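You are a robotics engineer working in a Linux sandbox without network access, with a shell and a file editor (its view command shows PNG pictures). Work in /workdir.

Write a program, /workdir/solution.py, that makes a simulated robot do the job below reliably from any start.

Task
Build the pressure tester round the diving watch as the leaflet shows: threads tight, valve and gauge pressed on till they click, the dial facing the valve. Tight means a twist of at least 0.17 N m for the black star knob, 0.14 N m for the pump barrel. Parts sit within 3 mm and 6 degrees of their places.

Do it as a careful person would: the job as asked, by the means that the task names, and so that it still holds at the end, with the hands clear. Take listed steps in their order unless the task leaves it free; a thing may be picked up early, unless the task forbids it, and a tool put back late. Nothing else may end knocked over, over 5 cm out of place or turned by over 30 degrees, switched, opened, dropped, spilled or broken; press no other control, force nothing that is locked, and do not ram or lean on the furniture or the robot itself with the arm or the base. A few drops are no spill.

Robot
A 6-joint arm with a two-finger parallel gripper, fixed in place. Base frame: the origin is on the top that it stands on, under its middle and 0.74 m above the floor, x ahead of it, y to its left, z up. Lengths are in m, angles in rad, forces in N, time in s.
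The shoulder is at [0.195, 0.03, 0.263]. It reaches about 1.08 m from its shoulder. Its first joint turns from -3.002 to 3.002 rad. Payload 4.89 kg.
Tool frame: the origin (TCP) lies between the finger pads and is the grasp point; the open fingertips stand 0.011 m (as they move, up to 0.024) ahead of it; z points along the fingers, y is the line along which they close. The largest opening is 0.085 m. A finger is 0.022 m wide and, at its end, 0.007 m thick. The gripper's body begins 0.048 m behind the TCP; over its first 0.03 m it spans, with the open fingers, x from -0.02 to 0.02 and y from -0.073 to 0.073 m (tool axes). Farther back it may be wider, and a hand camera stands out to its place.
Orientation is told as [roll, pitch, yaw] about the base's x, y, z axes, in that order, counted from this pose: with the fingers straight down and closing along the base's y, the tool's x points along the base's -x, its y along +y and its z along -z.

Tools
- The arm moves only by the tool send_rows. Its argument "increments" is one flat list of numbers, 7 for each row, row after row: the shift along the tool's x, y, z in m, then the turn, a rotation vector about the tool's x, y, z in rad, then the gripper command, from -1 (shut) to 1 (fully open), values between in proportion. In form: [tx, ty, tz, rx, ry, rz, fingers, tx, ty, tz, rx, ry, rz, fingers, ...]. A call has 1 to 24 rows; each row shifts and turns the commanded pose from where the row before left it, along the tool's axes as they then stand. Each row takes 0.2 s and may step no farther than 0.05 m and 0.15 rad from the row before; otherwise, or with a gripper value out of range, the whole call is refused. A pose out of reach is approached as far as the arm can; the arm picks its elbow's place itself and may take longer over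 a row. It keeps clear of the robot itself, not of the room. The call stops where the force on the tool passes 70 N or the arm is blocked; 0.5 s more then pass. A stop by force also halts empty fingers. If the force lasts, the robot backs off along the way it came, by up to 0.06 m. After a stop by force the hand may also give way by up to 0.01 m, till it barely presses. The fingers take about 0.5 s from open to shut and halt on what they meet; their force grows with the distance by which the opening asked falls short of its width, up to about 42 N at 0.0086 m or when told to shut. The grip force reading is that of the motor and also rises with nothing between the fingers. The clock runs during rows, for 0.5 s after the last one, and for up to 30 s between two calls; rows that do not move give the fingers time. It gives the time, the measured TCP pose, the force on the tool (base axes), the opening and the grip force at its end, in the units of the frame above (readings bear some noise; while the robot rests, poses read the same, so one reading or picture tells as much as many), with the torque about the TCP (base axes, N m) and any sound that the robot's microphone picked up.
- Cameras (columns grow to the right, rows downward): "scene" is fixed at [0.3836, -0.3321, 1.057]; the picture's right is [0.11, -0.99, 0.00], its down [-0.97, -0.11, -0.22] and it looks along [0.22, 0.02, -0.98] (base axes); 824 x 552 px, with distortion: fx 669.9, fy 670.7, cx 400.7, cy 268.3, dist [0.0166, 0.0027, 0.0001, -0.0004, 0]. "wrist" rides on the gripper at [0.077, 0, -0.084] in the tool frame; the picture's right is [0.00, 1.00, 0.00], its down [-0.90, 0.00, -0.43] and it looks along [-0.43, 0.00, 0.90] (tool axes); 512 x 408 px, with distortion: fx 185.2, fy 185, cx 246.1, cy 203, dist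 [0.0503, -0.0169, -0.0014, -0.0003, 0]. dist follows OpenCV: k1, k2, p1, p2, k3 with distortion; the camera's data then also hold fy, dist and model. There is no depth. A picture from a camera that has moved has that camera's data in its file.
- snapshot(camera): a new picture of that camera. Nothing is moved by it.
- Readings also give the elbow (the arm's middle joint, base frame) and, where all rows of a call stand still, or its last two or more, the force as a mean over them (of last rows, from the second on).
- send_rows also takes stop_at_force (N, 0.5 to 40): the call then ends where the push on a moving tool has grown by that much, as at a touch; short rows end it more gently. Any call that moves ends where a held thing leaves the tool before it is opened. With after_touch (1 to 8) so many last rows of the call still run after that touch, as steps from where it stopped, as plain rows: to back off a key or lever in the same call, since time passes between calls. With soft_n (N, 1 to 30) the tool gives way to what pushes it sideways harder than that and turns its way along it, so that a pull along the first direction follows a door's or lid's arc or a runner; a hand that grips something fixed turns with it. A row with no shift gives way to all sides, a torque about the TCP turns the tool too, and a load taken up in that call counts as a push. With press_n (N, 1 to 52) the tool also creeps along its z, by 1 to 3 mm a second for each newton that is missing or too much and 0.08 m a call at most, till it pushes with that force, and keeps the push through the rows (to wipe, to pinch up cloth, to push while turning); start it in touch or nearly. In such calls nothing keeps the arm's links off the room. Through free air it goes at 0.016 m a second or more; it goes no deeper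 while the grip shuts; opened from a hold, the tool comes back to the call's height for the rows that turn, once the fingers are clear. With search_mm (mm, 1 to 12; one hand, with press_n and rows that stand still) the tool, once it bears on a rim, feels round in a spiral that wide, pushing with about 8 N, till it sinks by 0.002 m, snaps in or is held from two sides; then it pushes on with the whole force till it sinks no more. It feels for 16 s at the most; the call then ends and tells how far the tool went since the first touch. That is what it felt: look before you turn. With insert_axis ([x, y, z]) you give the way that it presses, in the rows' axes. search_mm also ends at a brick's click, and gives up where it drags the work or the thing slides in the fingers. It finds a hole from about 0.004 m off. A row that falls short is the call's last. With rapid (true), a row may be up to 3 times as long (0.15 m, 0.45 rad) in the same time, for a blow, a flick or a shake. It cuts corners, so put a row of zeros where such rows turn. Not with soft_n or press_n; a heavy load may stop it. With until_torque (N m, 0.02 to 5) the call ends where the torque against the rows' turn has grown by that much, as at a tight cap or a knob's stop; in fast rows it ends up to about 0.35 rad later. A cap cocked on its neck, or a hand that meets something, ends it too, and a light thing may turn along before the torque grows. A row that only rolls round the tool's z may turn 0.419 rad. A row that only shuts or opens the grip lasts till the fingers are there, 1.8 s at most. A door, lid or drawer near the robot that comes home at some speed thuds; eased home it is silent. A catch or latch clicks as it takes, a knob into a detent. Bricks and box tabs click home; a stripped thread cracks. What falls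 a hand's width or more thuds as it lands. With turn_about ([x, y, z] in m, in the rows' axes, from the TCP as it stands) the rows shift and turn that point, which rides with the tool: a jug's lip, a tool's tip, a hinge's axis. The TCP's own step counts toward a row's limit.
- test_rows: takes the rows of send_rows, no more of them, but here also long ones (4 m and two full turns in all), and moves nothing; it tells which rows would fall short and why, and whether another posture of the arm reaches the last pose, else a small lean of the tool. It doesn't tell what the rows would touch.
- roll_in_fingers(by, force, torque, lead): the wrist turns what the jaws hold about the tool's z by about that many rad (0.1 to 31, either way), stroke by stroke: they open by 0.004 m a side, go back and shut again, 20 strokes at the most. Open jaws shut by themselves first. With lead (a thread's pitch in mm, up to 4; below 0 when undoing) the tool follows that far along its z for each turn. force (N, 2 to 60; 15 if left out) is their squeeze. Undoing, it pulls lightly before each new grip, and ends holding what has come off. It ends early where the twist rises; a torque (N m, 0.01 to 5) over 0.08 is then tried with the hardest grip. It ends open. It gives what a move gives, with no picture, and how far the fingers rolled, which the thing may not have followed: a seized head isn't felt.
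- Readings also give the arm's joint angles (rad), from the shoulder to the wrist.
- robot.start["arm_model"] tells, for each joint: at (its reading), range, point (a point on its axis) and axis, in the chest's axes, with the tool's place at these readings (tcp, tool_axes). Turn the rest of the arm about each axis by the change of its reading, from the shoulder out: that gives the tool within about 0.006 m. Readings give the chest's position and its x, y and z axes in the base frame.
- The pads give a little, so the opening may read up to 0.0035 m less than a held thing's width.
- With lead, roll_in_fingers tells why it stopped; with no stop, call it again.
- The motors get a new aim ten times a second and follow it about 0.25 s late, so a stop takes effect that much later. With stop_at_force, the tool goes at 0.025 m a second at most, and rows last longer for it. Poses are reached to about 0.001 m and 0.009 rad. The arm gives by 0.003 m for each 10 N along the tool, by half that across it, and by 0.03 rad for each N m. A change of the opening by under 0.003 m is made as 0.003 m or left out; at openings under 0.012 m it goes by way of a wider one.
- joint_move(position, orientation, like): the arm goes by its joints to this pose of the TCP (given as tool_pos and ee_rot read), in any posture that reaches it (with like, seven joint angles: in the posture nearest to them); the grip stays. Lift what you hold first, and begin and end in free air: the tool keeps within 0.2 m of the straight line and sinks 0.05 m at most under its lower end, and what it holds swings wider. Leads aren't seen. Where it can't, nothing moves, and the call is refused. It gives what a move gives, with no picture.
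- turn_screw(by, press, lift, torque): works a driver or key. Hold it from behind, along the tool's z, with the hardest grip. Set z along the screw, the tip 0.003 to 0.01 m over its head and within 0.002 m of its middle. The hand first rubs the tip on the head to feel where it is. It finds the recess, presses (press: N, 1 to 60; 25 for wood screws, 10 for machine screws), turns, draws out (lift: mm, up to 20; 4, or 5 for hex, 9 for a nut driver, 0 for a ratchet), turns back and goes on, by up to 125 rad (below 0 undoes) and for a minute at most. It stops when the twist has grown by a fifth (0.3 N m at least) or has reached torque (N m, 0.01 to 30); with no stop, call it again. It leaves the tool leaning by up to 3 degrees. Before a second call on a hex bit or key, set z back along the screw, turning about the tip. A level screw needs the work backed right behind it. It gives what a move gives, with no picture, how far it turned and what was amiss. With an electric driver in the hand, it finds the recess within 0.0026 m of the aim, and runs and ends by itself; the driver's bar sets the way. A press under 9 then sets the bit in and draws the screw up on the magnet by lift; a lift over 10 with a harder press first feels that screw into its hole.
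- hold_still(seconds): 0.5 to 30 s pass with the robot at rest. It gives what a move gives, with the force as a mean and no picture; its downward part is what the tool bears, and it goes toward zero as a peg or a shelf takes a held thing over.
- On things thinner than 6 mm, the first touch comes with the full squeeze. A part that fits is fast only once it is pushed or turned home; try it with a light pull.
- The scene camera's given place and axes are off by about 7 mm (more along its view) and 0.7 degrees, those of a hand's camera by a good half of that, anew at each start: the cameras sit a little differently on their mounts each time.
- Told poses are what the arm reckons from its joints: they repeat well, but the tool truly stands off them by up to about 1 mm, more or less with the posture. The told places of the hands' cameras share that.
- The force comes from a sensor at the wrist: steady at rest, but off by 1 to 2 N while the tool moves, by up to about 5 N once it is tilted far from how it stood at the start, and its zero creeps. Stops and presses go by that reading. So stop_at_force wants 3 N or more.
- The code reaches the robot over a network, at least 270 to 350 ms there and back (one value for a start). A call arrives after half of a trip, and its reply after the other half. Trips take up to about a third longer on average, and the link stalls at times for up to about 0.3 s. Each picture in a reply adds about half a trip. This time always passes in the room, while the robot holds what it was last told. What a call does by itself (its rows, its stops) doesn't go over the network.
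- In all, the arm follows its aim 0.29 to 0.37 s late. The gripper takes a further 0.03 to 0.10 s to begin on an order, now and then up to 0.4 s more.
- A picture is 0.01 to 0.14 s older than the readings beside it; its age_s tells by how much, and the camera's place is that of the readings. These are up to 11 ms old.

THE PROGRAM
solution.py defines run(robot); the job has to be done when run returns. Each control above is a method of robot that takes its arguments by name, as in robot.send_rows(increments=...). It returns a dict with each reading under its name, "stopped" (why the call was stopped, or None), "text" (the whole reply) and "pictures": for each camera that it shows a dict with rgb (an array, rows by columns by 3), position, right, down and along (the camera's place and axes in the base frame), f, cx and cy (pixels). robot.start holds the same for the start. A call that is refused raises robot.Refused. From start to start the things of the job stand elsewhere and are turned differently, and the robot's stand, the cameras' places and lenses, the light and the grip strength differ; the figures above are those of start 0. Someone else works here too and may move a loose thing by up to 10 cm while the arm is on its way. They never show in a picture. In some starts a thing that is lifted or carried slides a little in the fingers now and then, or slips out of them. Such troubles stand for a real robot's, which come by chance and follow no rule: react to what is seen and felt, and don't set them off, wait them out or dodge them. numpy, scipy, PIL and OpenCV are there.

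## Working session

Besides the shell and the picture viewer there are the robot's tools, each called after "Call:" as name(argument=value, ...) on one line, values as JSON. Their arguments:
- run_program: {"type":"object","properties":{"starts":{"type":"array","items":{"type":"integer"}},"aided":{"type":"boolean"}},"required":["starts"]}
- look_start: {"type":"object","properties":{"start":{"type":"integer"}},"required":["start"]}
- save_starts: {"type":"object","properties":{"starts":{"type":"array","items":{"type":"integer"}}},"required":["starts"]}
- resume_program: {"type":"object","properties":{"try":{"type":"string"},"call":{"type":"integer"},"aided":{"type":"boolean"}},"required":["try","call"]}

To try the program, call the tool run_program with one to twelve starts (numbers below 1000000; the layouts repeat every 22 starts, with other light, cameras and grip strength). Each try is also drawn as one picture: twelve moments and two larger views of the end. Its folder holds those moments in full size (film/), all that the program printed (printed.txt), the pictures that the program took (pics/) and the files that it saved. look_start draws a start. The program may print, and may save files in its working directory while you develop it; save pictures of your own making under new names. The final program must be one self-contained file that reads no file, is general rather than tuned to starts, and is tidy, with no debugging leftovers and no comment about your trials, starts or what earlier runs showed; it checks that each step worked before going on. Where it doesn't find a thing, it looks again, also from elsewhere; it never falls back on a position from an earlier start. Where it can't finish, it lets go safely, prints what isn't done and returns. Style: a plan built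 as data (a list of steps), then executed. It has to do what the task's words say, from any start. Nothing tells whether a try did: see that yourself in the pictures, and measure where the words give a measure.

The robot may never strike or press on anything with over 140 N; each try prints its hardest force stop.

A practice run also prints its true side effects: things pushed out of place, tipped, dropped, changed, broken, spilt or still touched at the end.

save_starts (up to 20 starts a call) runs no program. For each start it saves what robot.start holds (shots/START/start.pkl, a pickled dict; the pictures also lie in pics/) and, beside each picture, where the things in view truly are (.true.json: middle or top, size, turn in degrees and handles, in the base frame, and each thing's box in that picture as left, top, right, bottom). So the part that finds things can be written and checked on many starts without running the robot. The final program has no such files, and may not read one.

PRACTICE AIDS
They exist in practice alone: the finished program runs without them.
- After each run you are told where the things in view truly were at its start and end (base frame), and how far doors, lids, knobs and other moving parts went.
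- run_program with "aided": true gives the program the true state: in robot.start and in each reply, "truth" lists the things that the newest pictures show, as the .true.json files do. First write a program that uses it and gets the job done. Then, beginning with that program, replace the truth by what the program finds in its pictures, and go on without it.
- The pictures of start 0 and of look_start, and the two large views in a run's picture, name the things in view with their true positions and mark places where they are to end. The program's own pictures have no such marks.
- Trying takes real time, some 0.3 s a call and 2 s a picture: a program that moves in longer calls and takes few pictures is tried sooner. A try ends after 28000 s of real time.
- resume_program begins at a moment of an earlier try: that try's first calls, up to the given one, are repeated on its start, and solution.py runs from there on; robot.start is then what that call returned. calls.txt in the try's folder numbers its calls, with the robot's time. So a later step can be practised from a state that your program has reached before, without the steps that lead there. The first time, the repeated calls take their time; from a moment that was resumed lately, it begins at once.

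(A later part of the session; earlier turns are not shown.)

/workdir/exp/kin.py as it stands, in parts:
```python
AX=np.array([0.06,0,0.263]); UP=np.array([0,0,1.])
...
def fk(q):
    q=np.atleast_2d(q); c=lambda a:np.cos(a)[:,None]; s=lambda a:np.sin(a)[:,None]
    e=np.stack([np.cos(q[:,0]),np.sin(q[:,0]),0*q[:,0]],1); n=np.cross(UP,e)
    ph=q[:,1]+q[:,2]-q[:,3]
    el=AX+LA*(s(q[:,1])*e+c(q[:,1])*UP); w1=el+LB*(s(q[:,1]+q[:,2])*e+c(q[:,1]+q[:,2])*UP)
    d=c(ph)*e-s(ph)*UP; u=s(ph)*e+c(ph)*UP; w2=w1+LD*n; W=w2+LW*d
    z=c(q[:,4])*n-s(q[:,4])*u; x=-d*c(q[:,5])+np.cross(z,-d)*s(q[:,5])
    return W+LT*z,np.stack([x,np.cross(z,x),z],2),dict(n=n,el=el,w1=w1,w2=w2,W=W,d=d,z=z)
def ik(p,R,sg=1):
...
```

Call:
run_program(starts=[12,34,56,10,5,1])

```text
start 12: the program ran to its end; ended at 176 s after 501 calls; force stops 0; side effects: none; picture: runs/008_start12/film.png
truly, at the start (base frame, m): tester base middle [0.247, -0.467, 0.067], turned -90.0 degrees; black seal ring middle [0.207, -0.185, 0.019], turned -86.0 degrees; watch stand middle [0.329, -0.253, 0.028], turned -29.0 degrees; diving watch middle [0.362, -0.348, 0.007], turned 5.0 degrees; clear cylinder middle [0.427, -0.179, 0.048], turned -142.0 degrees; orange lip seal middle [0.191, -0.294, 0.014], turned 134.0 degrees; chamber lid middle [0.199, -0.688, 0.025], turned -164.0 degrees; pump plunger middle [0.245, -0.799, 0.053], turned -176.0 degrees; black star knob middle [0.09, -0.503, 0.008], turned -132.0 degrees; black star knob middle [0.36, -0.563, 0.016], turned 2.0 degrees; black star knob middle [0.416, -0.396, 0.008], turned -107.0 degrees; pressure gauge middle [0.456, -0.809, 0.01], turned 132.0 degrees; red bleed valve middle [0.182, -0.803, 0.015], turned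 -34.0 degrees; pump barrel middle [0.091, -0.683, 0.017], turned 57.0 degrees; pressure tester leaflet middle [0.581, -0.48, 0.133], turned -90.0 degrees; seal board middle [0.305, -0.233, 0.01], turned -86.0 degrees
truly, at the end (base frame, m): tester base middle [0.247, -0.467, 0.067], turned -90.0 degrees; black seal ring middle [0.207, -0.185, 0.019], turned -86.0 degrees; watch stand middle [0.329, -0.253, 0.028], turned -29.0 degrees; diving watch middle [0.362, -0.348, 0.007], turned 5.0 degrees; clear cylinder middle [0.427, -0.179, 0.048], turned -142.0 degrees; orange lip seal middle [0.191, -0.294, 0.014], turned 134.0 degrees; chamber lid middle [0.199, -0.688, 0.025], turned -164.0 degrees; pump plunger middle [0.245, -0.799, 0.053], turned -176.0 degrees; black star knob middle [0.09, -0.503, 0.008], turned -132.0 degrees; black star knob middle [0.36, -0.563, 0.016], turned 2.0 degrees; black star knob middle [0.416, -0.396, 0.008], turned -107.0 degrees; pressure gauge middle [0.456, -0.809, 0.01], turned 132.0 degrees; red bleed valve middle [0.182, -0.803, 0.015], turned -34.0 degrees; pump barrel middle [0.091, -0.683, 0.017], turned 57.0 degrees; pressure tester leaflet middle [0.581, -0.48, 0.133], turned -90.0 degrees; seal board middle [0.305, -0.233, 0.01], turned -86.0 degrees
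[[-0.7277  0.0244  1.8357  1.8608  1.5715 -0.7297]] [-0.728, 0.024, 0.0, 1.836, 1.861, 1.573, -0.728]

start 34: the program ran to its end; ended at 212 s after 501 calls; force stops 0; side effects: none; picture: runs/008_start34/film.png
truly, at the start (base frame, m): tester base middle [0.247, -0.467, 0.067], turned -90.0 degrees; black seal ring middle [0.207, -0.185, 0.019], turned -86.0 degrees; watch stand middle [0.329, -0.253, 0.028], turned -29.0 degrees; diving watch middle [0.362, -0.348, 0.007], turned 5.0 degrees; clear cylinder middle [0.427, -0.179, 0.048], turned -142.0 degrees; orange lip seal middle [0.191, -0.294, 0.014], turned 134.0 degrees; chamber lid middle [0.199, -0.688, 0.025], turned -164.0 degrees; pump plunger middle [0.245, -0.799, 0.053], turned -176.0 degrees; black star knob middle [0.09, -0.503, 0.008], turned -132.0 degrees; black star knob middle [0.36, -0.563, 0.016], turned 2.0 degrees; black star knob middle [0.416, -0.396, 0.008], turned -107.0 degrees; pressure gauge middle [0.456, -0.809, 0.01], turned 132.0 degrees; red bleed valve middle [0.182, -0.803, 0.015], turned -34.0 degrees; pump barrel middle [0.091, -0.683, 0.017], turned 57.0 degrees; seal board middle [0.305, -0.233, 0.01], turned -86.0 degrees; knob board middle [0.37, -0.531, 0.004], turned -86.0 degrees
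truly, at the end (base frame, m): tester base middle [0.247, -0.467, 0.067], turned -90.0 degrees; black seal ring middle [0.207, -0.185, 0.019], turned -86.0 degrees; watch stand middle [0.329, -0.253, 0.028], turned -29.0 degrees; diving watch middle [0.362, -0.348, 0.007], turned 5.0 degrees; clear cylinder middle [0.427, -0.179, 0.048], turned -142.0 degrees; orange lip seal middle [0.191, -0.294, 0.014], turned 134.0 degrees; chamber lid middle [0.199, -0.688, 0.025], turned -164.0 degrees; pump plunger middle [0.245, -0.799, 0.053], turned -176.0 degrees; black star knob middle [0.09, -0.503, 0.008], turned -132.0 degrees; black star knob middle [0.36, -0.563, 0.016], turned 2.0 degrees; black star knob middle [0.416, -0.396, 0.008], turned -107.0 degrees; pressure gauge middle [0.456, -0.809, 0.01], turned 132.0 degrees; red bleed valve middle [0.182, -0.803, 0.015], turned -34.0 degrees; pump barrel middle [0.091, -0.683, 0.017], turned 57.0 degrees; pressure tester leaflet middle [0.581, -0.48, 0.133], turned -90.0 degrees; seal board middle [0.305, -0.233, 0.01], turned -86.0 degrees
[[-1.2756 -0.1177  2.1521  2.0357  1.5733 -1.2776]] [-1.276, -0.119, 0.0, 2.152, 2.035, 1.573, -1.279]

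start 56: the program ran to its end; ended at 162 s after 501 calls; force stops 0; side effects: none; picture: runs/008_start56/film.png
truly, at the start (base frame, m): tester base middle [0.247, -0.467, 0.067], turned -90.0 degrees; black seal ring middle [0.207, -0.185, 0.019], turned -86.0 degrees; watch stand middle [0.329, -0.253, 0.028], turned -29.0 degrees; diving watch middle [0.362, -0.348, 0.007], turned 5.0 degrees; clear cylinder middle [0.427, -0.179, 0.048], turned -142.0 degrees; orange lip seal middle [0.191, -0.294, 0.014], turned 134.0 degrees; chamber lid middle [0.199, -0.688, 0.025], turned -164.0 degrees; pump plunger middle [0.245, -0.799, 0.053], turned -176.0 degrees; black star knob middle [0.09, -0.503, 0.008], turned -132.0 degrees; black star knob middle [0.36, -0.563, 0.016], turned 2.0 degrees; black star knob middle [0.416, -0.396, 0.008], turned -107.0 degrees; pressure gauge middle [0.456, -0.809, 0.01], turned 132.0 degrees; red bleed valve middle [0.182, -0.803, 0.015], turned -34.0 degrees; pump barrel middle [0.091, -0.683, 0.017], turned 57.0 degrees
truly, at the end (base frame, m): tester base middle [0.247, -0.467, 0.067], turned -90.0 degrees; black seal ring middle [0.207, -0.185, 0.019], turned -86.0 degrees; watch stand middle [0.329, -0.253, 0.028], turned -29.0 degrees; diving watch middle [0.362, -0.348, 0.007], turned 5.0 degrees; clear cylinder middle [0.427, -0.179, 0.048], turned -142.0 degrees; orange lip seal middle [0.191, -0.294, 0.014], turned 134.0 degrees; chamber lid middle [0.199, -0.688, 0.025], turned -164.0 degrees; pump plunger middle [0.245, -0.799, 0.053], turned -176.0 degrees; black star knob middle [0.09, -0.503, 0.008], turned -132.0 degrees; black star knob middle [0.36, -0.563, 0.016], turned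 2.0 degrees; black star knob middle [0.416, -0.396, 0.008], turned -107.0 degrees; pressure gauge middle [0.456, -0.809, 0.01], turned 132.0 degrees; red bleed valve middle [0.182, -0.803, 0.015], turned -34.0 degrees; pump barrel middle [0.091, -0.683, 0.017], turned 57.0 degrees; pressure tester leaflet middle [0.581, -0.48, 0.133], turned -90.0 degrees; seal board middle [0.305, -0.233, 0.01], turned -86.0 degrees
[[-1.939   0.0522  1.7845  1.8367  1.5708 -1.941 ]] [-1.939, 0.052, 0.0, 1.785, 1.838, 1.571, -1.941]

start 10: the program ran to its end; ended at 168 s after 501 calls; force stops 0; side effects: none; picture: runs/008_start10/film.png
truly, at the start (base frame, m): tester base middle [0.237, -0.48, 0.067], turned -90.0 degrees; black seal ring middle [0.21, -0.201, 0.019], turned -90.0 degrees; watch stand middle [0.073, -0.322, 0.02], turned 176.0 degrees; diving watch middle [0.348, -0.321, 0.015], turned -55.0 degrees; clear cylinder middle [0.416, -0.1, 0.04], turned -144.0 degrees; orange lip seal middle [0.262, -0.33, 0.014], turned 128.0 degrees; chamber lid middle [0.219, -0.778, 0.025], turned -134.0 degrees; pump plunger middle [0.378, -0.784, 0.053], turned 5.0 degrees; black star knob middle [0.31, -0.509, 0.012], turned -99.0 degrees; black star knob middle [0.358, -0.408, 0.016], turned 115.0 degrees; black star knob middle [0.13, -0.401, 0.008], turned 165.0 degrees; pressure gauge middle [0.422, -0.579, 0.01], turned 114.0 degrees; red bleed valve middle [0.437, -0.723, 0.015], turned 117.0 degrees; pump barrel middle [0.415, -0.497, 0.017], turned -80.0 degrees; pressure tester leaflet middle [0.581, -0.48, 0.133], turned -90.0 degrees; seal board middle [0.305, -0.256, 0.01], turned -90.0 degrees
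truly, at the end (base frame, m): tester base middle [0.237, -0.48, 0.067], turned -90.0 degrees; black seal ring middle [0.21, -0.201, 0.019], turned -90.0 degrees; watch stand middle [0.073, -0.322, 0.02], turned 176.0 degrees; diving watch middle [0.348, -0.321, 0.015], turned -55.0 degrees; clear cylinder middle [0.416, -0.1, 0.04], turned -144.0 degrees; orange lip seal middle [0.262, -0.33, 0.014], turned 128.0 degrees; chamber lid middle [0.219, -0.778, 0.025], turned -134.0 degrees; pump plunger middle [0.378, -0.784, 0.053], turned 5.0 degrees; black star knob middle [0.31, -0.509, 0.012], turned -99.0 degrees; black star knob middle [0.358, -0.408, 0.016], turned 115.0 degrees; black star knob middle [0.13, -0.401, 0.008], turned 165.0 degrees; pressure gauge middle [0.422, -0.579, 0.01], turned 114.0 degrees; red bleed valve middle [0.437, -0.723, 0.015], turned 117.0 degrees; pump barrel middle [0.415, -0.497, 0.017], turned -80.0 degrees; pressure tester leaflet middle [0.581, -0.48, 0.133], turned -90.0 degrees; seal board middle [0.305, -0.256, 0.01], turned -90.0 degrees
[[-0.8988  0.1142  1.8496  1.9653  1.572  -0.8988]] [-0.899, 0.113, 0.0, 1.85, 1.965, 1.573, -0.899]

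start 5: the program ran to its end; ended at 143 s after 501 calls; force stops 0; side effects: none; picture: runs/008_start5/film.png
truly, at the start (base frame, m): tester base middle [0.237, -0.48, 0.067], turned -90.0 degrees; black seal ring middle [0.226, -0.151, 0.019], turned -92.0 degrees; watch stand middle [0.437, -0.285, 0.028], turned -14.0 degrees; diving watch middle [0.355, -0.32, 0.011], turned 24.0 degrees; clear cylinder middle [0.438, -0.167, 0.048], turned 46.0 degrees; orange lip seal middle [0.086, -0.314, 0.006], turned 38.0 degrees; chamber lid middle [0.316, -0.742, 0.029], turned -4.0 degrees; pump plunger middle [0.406, -0.676, 0.053], turned -11.0 degrees; black star knob middle [0.046, -0.538, 0.008], turned 83.0 degrees; black star knob middle [0.132, -0.577, 0.008], turned 57.0 degrees; black star knob middle [0.439, -0.585, 0.008], turned 71.0 degrees; pressure gauge middle [0.103, -0.473, 0.01], turned 105.0 degrees; red bleed valve middle [0.331, -0.819, 0.013], turned -53.0 degrees; pump barrel middle [0.343, -0.633, 0.019], turned 36.0 degrees; pressure tester leaflet middle [0.58, -0.461, 0.133], turned -89.0 degrees; seal board middle [0.319, -0.21, 0.01], turned -92.0 degrees
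truly, at the end (base frame, m): tester base middle [0.237, -0.48, 0.067], turned -90.0 degrees; black seal ring middle [0.226, -0.151, 0.019], turned -92.0 degrees; watch stand middle [0.437, -0.285, 0.028], turned -14.0 degrees; diving watch middle [0.355, -0.32, 0.011], turned 24.0 degrees; clear cylinder middle [0.438, -0.167, 0.048], turned 46.0 degrees; orange lip seal middle [0.086, -0.314, 0.006], turned 38.0 degrees; chamber lid middle [0.316, -0.742, 0.029], turned -4.0 degrees; pump plunger middle [0.406, -0.676, 0.053], turned -11.0 degrees; black star knob middle [0.046, -0.538, 0.008], turned 83.0 degrees; black star knob middle [0.132, -0.577, 0.008], turned 57.0 degrees; black star knob middle [0.439, -0.585, 0.008], turned 71.0 degrees; pressure gauge middle [0.103, -0.473, 0.01], turned 105.0 degrees; red bleed valve middle [0.331, -0.819, 0.013], turned -53.0 degrees; pump barrel middle [0.343, -0.633, 0.019], turned 36.0 degrees; pressure tester leaflet middle [0.58, -0.461, 0.133], turned -89.0 degrees; knob board middle [0.37, -0.48, 0.004], turned -90.0 degrees
[[-0.6812  0.0311  1.7922  1.8245  1.5724 -0.6812]] [-0.682, 0.031, 0.0, 1.792, 1.824, 1.571, -0.681]

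start 1: the program ran to its end; ended at 159 s after 501 calls; force stops 0; side effects: none; picture: runs/008_start1/film.png
truly, at the start (base frame, m): tester base middle [0.237, -0.58, 0.067], turned -90.0 degrees; black seal ring middle [0.21, -0.301, 0.019], turned -90.0 degrees; watch stand middle [0.325, -0.383, 0.028], turned 115.0 degrees; diving watch middle [0.301, -0.215, 0.007], turned -76.0 degrees; clear cylinder middle [0.456, -0.315, 0.046], turned 140.0 degrees; orange lip seal middle [0.356, -0.573, 0.014], turned 26.0 degrees; chamber lid middle [0.225, -0.862, 0.025], turned 72.0 degrees; pump plunger middle [0.476, -0.914, 0.045], turned 141.0 degrees; black star knob middle [0.45, -0.535, 0.008], turned 27.0 degrees; black star knob middle [0.453, -0.622, 0.008], turned 60.0 degrees; black star knob middle [0.111, -0.606, 0.008], turned -80.0 degrees; pressure gauge middle [0.155, -0.757, 0.016], turned 170.0 degrees; red bleed valve middle [0.477, -0.846, 0.007], turned 160.0 degrees; pump barrel middle [0.263, -0.76, 0.021], turned 59.0 degrees; knob board middle [0.37, -0.58, 0.004], turned -90.0 degrees; pressure tester leaflet middle [0.587, -0.588, 0.133], turned -90.0 degrees
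truly, at the end (base frame, m): tester base middle [0.237, -0.58, 0.067], turned -90.0 degrees; black seal ring middle [0.21, -0.301, 0.019], turned -90.0 degrees; watch stand middle [0.325, -0.383, 0.028], turned 115.0 degrees; diving watch middle [0.301, -0.215, 0.007], turned -76.0 degrees; clear cylinder middle [0.456, -0.315, 0.046], turned 140.0 degrees; orange lip seal middle [0.356, -0.573, 0.014], turned 26.0 degrees; chamber lid middle [0.225, -0.862, 0.025], turned 72.0 degrees; pump plunger middle [0.476, -0.914, 0.045], turned 141.0 degrees; black star knob middle [0.45, -0.535, 0.008], turned 27.0 degrees; black star knob middle [0.453, -0.622, 0.008], turned 60.0 degrees; black star knob middle [0.111, -0.606, 0.008], turned -80.0 degrees; pressure gauge middle [0.155, -0.757, 0.016], turned 170.0 degrees; red bleed valve middle [0.477, -0.846, 0.007], turned 160.0 degrees; pump barrel middle [0.263, -0.76, 0.021], turned 59.0 degrees; seal board middle [0.305, -0.356, 0.01], turned -90.0 degrees; pressure tester leaflet middle [0.587, -0.588, 0.133], turned -90.0 degrees
[[-1.2918  0.1669  1.6457  1.8127  1.5708 -1.2938]] [-1.292, 0.166, 0.0, 1.646, 1.813, 1.571, -1.293]
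```

```bash
cd /workdir
cat > exp/reach.py <<'EOF'
import pickle,glob,re,collections,numpy as np
exec(open('exp/head.py').read()); exec(open('exp/kin.py').read())
D=[]
for f in sorted(glob.glob('runs/008_*/data.pkl')): D+=[(f,*x) for x in pickle.load(open(f,'rb'))]
C=collections.Counter(re.sub(r'[\d.]+','#',t)[:150] for f,Q,t in D)
if __name__=='__main__':
  for k,v in C.most_common(14): print(v,k)
  for f,Q,t in D[:6]: print(t[:300])
EOF
python3 exp/reach.py
```

```text
2001 every row is in reach
99 would fall short: row # (row #: the arm would meet the robot's body; short by # m and # rad; no clear posture reaches the last pose from here; it does
94 would fall short: row #, #, #, # (row #: the arm would meet the robot's body; short by # m and # rad; no clear posture reaches the last pose from here
85 would fall short: row #, # (row #: the arm would meet the robot's body; short by # m and # rad; no clear posture reaches the last pose from here; it d
83 would fall short: row #, #, #, #, #, #, #, # (row #: the arm would meet the robot's body; short by # m and # rad; no clear posture reaches the last po
71 would fall short: row #, #, #, #, # (row #: the arm would meet the robot's body; short by # m and # rad; no clear posture reaches the last pose from h
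70 would fall short: row #, #, #, #, #, #, # (row #: the arm would meet the robot's body; short by # m and # rad; no clear posture reaches the last pose 
62 would fall short: row #, #, #, #, #, # (row #: the arm would meet the robot's body; short by # m and # rad; no clear posture reaches the last pose fro
52 would fall short: row #, #, #, #, #, #, #, #, #, #, #, #, # (row #: the arm would meet the robot's body; short by # m and # rad; no clear posture reac
50 would fall short: row #, #, #, #, #, #, #, #, # (row #: the arm would meet the robot's body; short by # m and # rad; no clear posture reaches the last
45 would fall short: row #, #, # (row #: the arm would meet the robot's body; short by # m and # rad; no clear posture reaches the last pose from here; i
43 would fall short: row #, #, #, #, #, #, #, #, #, # (row #: the arm would meet the robot's body; short by # m and # rad; no clear posture reaches the l
39 would fall short: row #, #, #, #, #, #, #, #, #, #, #, # (row #: the arm would meet the robot's body; short by # m and # rad; no clear posture reaches
37 would fall short: row #, #, #, #, #, #, #, #, #, #, #, #, #, # (row #: the arm would meet the robot's body; short by # m and # rad; no clear posture r
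would fall short: row 18, 19, 20, 21, 22, 23, 24 (row 18: the arm would meet the robot's body; short by 0.009 m and 0.07 rad; no clear posture reaches the last pose from here; it does with the tool turned by [0.297, -0.419, 0.052] rad about the base axes)
would fall short: row 18, 19, 20, 21, 22, 23, 24 (row 18: the arm would meet the robot's body; short by 0.019 m and 0.035 rad; no clear posture reaches the last pose from here; it does with the tool turned by [0.244, -0.454, 0.14] rad about the base axes)
every row is in reach
every row is in reach
every row is in reach
every row is in reach
```

```bash
cd /workdir; cat > exp/reach2.py <<'EOF'
exec(open('exp/reach.py').read().split("if __name__")[0])
ok=[];bad=[];why=[];src=[]
for f,Q,t in D:
    if t.startswith('every'): ok.append(Q[6:]); continue
    rows=[int(x) for x in re.match(r'would fall short: row ([\d, ]+)',t).group(1).replace(',',' ').split()]
    k=rows[0]; ok.append(Q[3:k]); w=re.search(r'\(row \d+: ([^;]*)',t).group(1)
    why.append(w); bad.append(Q[k]); src.append(f)
print(collections.Counter(why),collections.Counter(src))
ok=np.vstack(ok); bad=np.array(bad)[np.array(['body' in w for w in why])]
def pts(Q):
    p,R,k=fk(Q); n=k['n']; T=lambda v:p+R@np.array(v)/1000
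    S={}
    def seg(name,a,b,m): S[name]=np.stack([a+(b-a)*t for t in np.linspace(0,1,m)],1)
    seg('upper',AX+0.135*n,k['el']+0.135*n,14); seg('elbow',k['el'],k['el']+0.135*n,4)
    seg('fore',k['el']+0.007*n,k['w1']+0.007*n,20); seg('w1',k['w1'],k['w2'],5); seg('w1o',k['w1']-0.02*n,k['w1'],2); seg('w2',k['w2'],k['W'],4)
    seg('w3',k['W']-0.02*k['z'],T([0,0,-130]),5); seg('palm',T([0,0,-110]),T([0,0,-70]),3)
    seg('cam',T([83,0,-102]),T([83,0,-102]),1); seg('back',T([-43,0,-104]),T([-43,0,-104]),1)
    S['link']=np.stack([T([0,s*68,z]) for s in(1,-1) for z in (-89,-65,-42)],1); S['tips']=np.stack([T([0,s*48,z]) for s in(1,-1) for z in (-20,5)],1)
    out={}
    for a,X in S.items():
        out[a,'pole']=np.hypot(X[...,0]+0.09,X[...,1]+0.17).min(1)
        q=np.abs(X-[0.01,-0.04,0.08])-[0.14,0.17,0.02]; out[a,'plate']=(np.linalg.norm(np.maximum(q,0),axis=-1)+np.minimum(q.max(-1),0)).min(1)
        if a not in('upper','elbow'):
            out[a,'column']=np.sqrt((X[...,0]-0.06)**2+X[...,1]**2+np.maximum(X[...,2]-0.263,0)**2).min(1)
        for b in ('upper','fore'):
            if a in ('upper','elbow','fore') or (b=='fore' and a in('w1','w1o','w2')): continue
            out[a,b]=np.linalg.norm(X[:,:,None]-S[b][:,None],axis=-1).min((1,2))
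    return out
O=pts(ok);B=pts(bad); un=np.ones(len(bad),bool)
while True:
    sc={k:(B[k]<np.percentile(O[k],0.02))&un for k in O}; k=max(sc,key=lambda k:sc[k].sum())
    if sc[k].sum()<2: break
    print(k,sc[k].sum(),np.percentile(O[k],[0,0.02,0.1,0.5]),np.percentile(B[k][sc[k]],[5,50,95])); un&=~sc[k]
print('left',un.sum(),len(bad))
m={k:np.percentile(O[k],0.02) for k in O}
for i in np.where(un)[0][:14]:
    s=sorted((round(float(B[k][i]-m[k]),3),k,round(float(B[k][i]),3)) for k in O if m[k]<0.16)[:2]; print(np.round(bad[i],2),s)
EOF
python3 exp/reach2.py
```

```text
Counter({"the arm would meet the robot's body": 999}) Counter({'runs/008_start56/data.pkl': 190, 'runs/008_start10/data.pkl': 167, 'runs/008_start1/data.pkl': 165, 'runs/008_start12/data.pkl': 162, 'runs/008_start34/data.pkl': 161, 'runs/008_start5/data.pkl': 154})
('fore', 'pole') 106 [0.0677 0.0737 0.0787 0.0898] [0.0612 0.0682 0.0732]
('fore', 'plate') 87 [0.0612 0.0675 0.0724 0.0898] [0.0503 0.0603 0.0671]
('fore', 'column') 67 [0.1429 0.1474 0.1532 0.1688] [0.1342 0.142  0.1469]
('tips', 'plate') 65 [0.0046 0.0074 0.0128 0.027 ] [-0.008   0.0021  0.0064]
('w1', 'pole') 51 [0.0861 0.0908 0.0962 0.1097] [0.08   0.0848 0.0904]
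('link', 'plate') 28 [-0.0017  0.0119  0.0211  0.0369] [-0.0053  0.0065  0.0112]
('link', 'upper') 25 [0.0796 0.0959 0.104  0.1323] [0.072  0.0903 0.0935]
('elbow', 'pole') 22 [0.0682 0.075  0.0821 0.0936] [0.0675 0.0731 0.0747]
('upper', 'pole') 19 [0.1001 0.1063 0.1216 0.1627] [0.0883 0.0961 0.1015]
('tips', 'column') 19 [0.0729 0.0951 0.1085 0.1355] [0.0759 0.0877 0.0936]
('cam', 'upper') 13 [0.0967 0.1117 0.1358 0.1715] [0.0881 0.0951 0.108 ]
('palm', 'plate') 12 [0.0299 0.04   0.0558 0.0818] [0.0169 0.0291 0.0395]
('link', 'fore') 12 [0.0536 0.0739 0.0806 0.0922] [0.0448 0.0707 0.0737]
('tips', 'upper') 11 [0.0528 0.0665 0.094  0.127 ] [0.0538 0.0597 0.0651]
('cam', 'plate') 8 [0.0107 0.0279 0.0442 0.0767] [0.0018 0.0146 0.0208]
('w3', 'pole') 4 [0.1048 0.1288 0.1548 0.2244] [0.1037 0.1243 0.1262]
('link', 'column') 4 [0.0952 0.1076 0.1235 0.15  ] [0.0862 0.1001 0.104 ]
('w1', 'upper') 3 [0.1321 0.1365 0.1424 0.1573] [0.136  0.1361 0.1364]
('cam', 'column') 3 [0.1231 0.1432 0.1607 0.1923] [0.1332 0.1338 0.1411]
('w3', 'upper') 2 [0.1119 0.1385 0.1657 0.1963] [0.1281 0.131  0.1339]
left 438 999
[-1.94  0.05  2.31  2.15  1.38 -2.16] [(0.011, ('fore', 'pole'), 0.085), (0.025, ('w1', 'pole'), 0.116)]
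[-1.94  0.49  1.79  1.56  1.17 -0.34] [(0.004, ('elbow', 'pole'), 0.079), (0.012, ('fore', 'pole'), 0.086)]
[-1.94  0.51  2.42  2.55  0.93  1.21] [(0.003, ('elbow', 'pole'), 0.078), (0.011, ('fore', 'pole'), 0.085)]
[-1.96  0.27  1.9   1.85  1.1  -1.51] [(0.008, ('fore', 'pole'), 0.082), (0.042, ('w3', 'fore'), 0.156)]
[ 1.21 -0.24  2.69  1.96  1.92 -1.23] [(0.012, ('tips', 'column'), 0.107), (0.017, ('link', 'column'), 0.124)]
[ 0.65 -0.36  2.32  1.74  1.53 -1.38] [(0.008, ('elbow', 'pole'), 0.083), (0.014, ('fore', 'pole'), 0.087)]
[-0.26 -0.55  2.34  1.2   1.8  -1.07] [(0.018, ('link', 'upper'), 0.114), (0.021, ('tips', 'upper'), 0.088)]
[-1.88 -0.04  2.42  2.44  1.58  1.08] [(0.011, ('w1', 'pole'), 0.101), (0.013, ('w1o', 'pole'), 0.084)]
[-1.9  -0.33  2.21  1.89  1.61  0.93] [(0.0, ('w1', 'pole'), 0.091), (0.001, ('w1o', 'pole'), 0.072)]
[-1.29  0.27  2.59  2.71  2.   -1.87] [(0.007, ('link', 'plate'), 0.019), (0.008, ('tips', 'plate'), 0.016)]
[-1.81  0.83  2.49  3.83  1.   -2.63] [(0.003, ('fore', 'plate'), 0.07), (0.008, ('w1', 'plate'), 0.07)]
[-1.9   0.46  2.28  3.06  1.27 -1.38] [(0.013, ('elbow', 'pole'), 0.088), (0.019, ('fore', 'pole'), 0.093)]
[-1.88  0.11  2.45  3.31  1.72 -2.64] [(0.015, ('w1', 'pole'), 0.105), (0.018, ('w1o', 'pole'), 0.089)]
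[-1.92  0.39  2.04  1.72  1.5  -1.86] [(0.016, ('fore', 'pole'), 0.09), (0.022, ('elbow', 'pole'), 0.097)]
```

```bash
cd /workdir; cat > exp/reach3.py <<'EOF'
exec(open('exp/reach2.py').read().split("def pts")[0])
from scipy.optimize import minimize
def box(X,c,h):
    q=np.abs(X-c)-h; return np.linalg.norm(np.maximum(q,0),axis=-1)+np.minimum(q.max(-1),0)
def prep(Q):
    p,R,k=fk(Q); T=lambda v:p+R@np.array(v)/1000
    H=np.stack([T([0,s*68,z]) for s in(1,-1) for z in (-89,-65,-42)]+[T([0,s*47,z]) for s in(1,-1) for z in (-20,5)]+[T([83,0,-102]),T([-43,0,-104])]+[T([0,0,z]) for z in(-85,-130,-180,-230)],1)
    return k,H
names=['upper','fore','foreend','elbow','w1','w2','link','tip','cam','back','body','px','py','off','wo','x1','y0','y1','z1','col','colh','su','sf']
x0=np.array([.07,.055,.055,.06,.06,.06,.02,.02,.03,.03,.05,-.09,-.17,.007,0.0,.15,-.21,.13,.1,.09,.263,.08,.055])
def segd(X,a,b):
    ab=(b-a)[:,None]; t=np.clip(((X-a[:,None])*ab).sum(-1)/(ab*ab).sum(-1),0,1); return np.linalg.norm(X-a[:,None]-t[...,None]*ab,axis=-1)
def dist(P,x,parts=False):
    k,H=P; v=dict(zip(names,x)); n=k['n']
    L=lambda a,b,m:np.stack([a+(b-a)*t for t in np.linspace(0,1,m)],1)
    A=np.concatenate([L(AX+.135*n,k['el']+.135*n,10),L(k['el']+v['off']*n,k['w1']+v['off']*n,14),L(k['w1']+v['wo']*n,k['w2'],4),L(k['w2'],k['W'],3),H],1)
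    rh=np.array([v['link']]*6+[v['tip']]*4+[v['cam'],v['back']]+[v['body']]*4)
    r=np.r_[[v['upper']]*10,[v['elbow']]*2,[v['fore']]*11,v['foreend'],[v['w1']]*4,[v['w2']]*3,rh]
    pole=np.hypot(A[...,0]-v['px'],A[...,1]-v['py'])-0.03-r
    lo=np.array([-.13,v['y0'],.06]);hi=np.array([v['x1'],v['y1'],v['z1']])
    plate=box(A,(lo+hi)/2,(hi-lo)/2)-r
    col=(np.sqrt((A[...,0]-.06)**2+A[...,1]**2+np.maximum(A[...,2]-v['colh'],0)**2)-v['col']-r)[:,12:]
    up=segd(A[:,24:],AX+.135*n,k['el']+.135*n)-v['su']-r[24:]
    fo=segd(H,k['el']+v['off']*n,k['w1']+v['off']*n)-v['sf']-rh
    o=np.stack([z.min(1) for z in(pole,plate,col,up,fo)],1)
    return o if parts else o.min(1)
d=dist(prep(ok),x0); okn=ok[d<0.035]; print(len(okn))
PO,PB=prep(okn),prep(bad)
def f(x):
    x=x/100; return (np.logaddexp(0,-dist(PO,x)/0.002).sum()+6*np.logaddexp(0,dist(PB,x)/0.002).sum())/100+30*((x-x0)**2).sum()*10
r=minimize(f,x0*100,method='L-BFGS-B',options=dict(maxiter=40,eps=1e-3)); x=r.x/100
print({a:round(float(b),4) for a,b in zip(names,x)})
print('ok',np.percentile(dist(PO,x),[0,1,5,10]),'bad',np.percentile(dist(PB,x),[50,90,95,99,100]))
o=dist(PB,x,True); print(np.bincount(o.argmin(1)))
for i in np.argsort(-o.min(1))[:8]: print(bad[i].round(2),o[i])
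EOF
time python3 exp/reach3.py
```

```text
Counter({"the arm would meet the robot's body": 999}) Counter({'runs/008_start56/data.pkl': 190, 'runs/008_start10/data.pkl': 167, 'runs/008_start1/data.pkl': 165, 'runs/008_start12/data.pkl': 162, 'runs/008_start34/data.pkl': 161, 'runs/008_start5/data.pkl': 154})
8424
{'upper': 0.0799, 'fore': 0.0728, 'foreend': 0.055, 'elbow': 0.0672, 'w1': 0.0667, 'w2': 0.0564, 'link': 0.0254, 'tip': 0.016, 'cam': 0.0178, 'back': 0.0263, 'body': 0.0454, 'px': -0.0887, 'py': -0.1717, 'off': 0.0191, 'wo': -0.0007, 'x1': 0.144, 'y0': -0.2088, 'y1': 0.1217, 'z1': 0.1063, 'col': 0.0861, 'colh': 0.2588, 'su': 0.0743, 'sf': 0.0502}
ok [-0.0435 -0.014  -0.0035  0.0013] bad [-0.0086 -0.      0.0024  0.0055  0.0083]
[550 238  84 105  22]
[0.83 0.43 2.64 2.33 2.03 0.18] [0.1573 0.0083 0.0373 0.0484 0.0482]
[-0.66 -1.12  2.53  1.45  1.45  0.36] [0.13   0.0769 0.0274 0.0081 0.0583]
[ 0.4  -0.95  2.57  1.53  1.61  0.08] [0.0178 0.0769 0.026  0.0076 0.0568]
[-1.87 -0.09  2.32  1.94  1.35  1.3 ] [0.0076 0.0832 0.1551 0.1448 0.0592]
[-1.74 -0.9   2.58  1.54  1.56  0.22] [0.0836 0.0843 0.0219 0.0067 0.0573]
[ 2.01 -0.    2.54  1.77  2.21 -0.35] [0.0062 0.023  0.0261 0.0805 0.0303]
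[ 0.86 -0.3   2.2   1.49  1.88  0.06] [0.0059 0.0769 0.1497 0.1533 0.0545]
[ 1.21 -0.24  2.69  1.96  1.92 -1.23] [0.0164 0.0154 0.0058 0.0212 0.0534]
real	1m33.379s
user	1m36.262s
sys	0m0.384s
```

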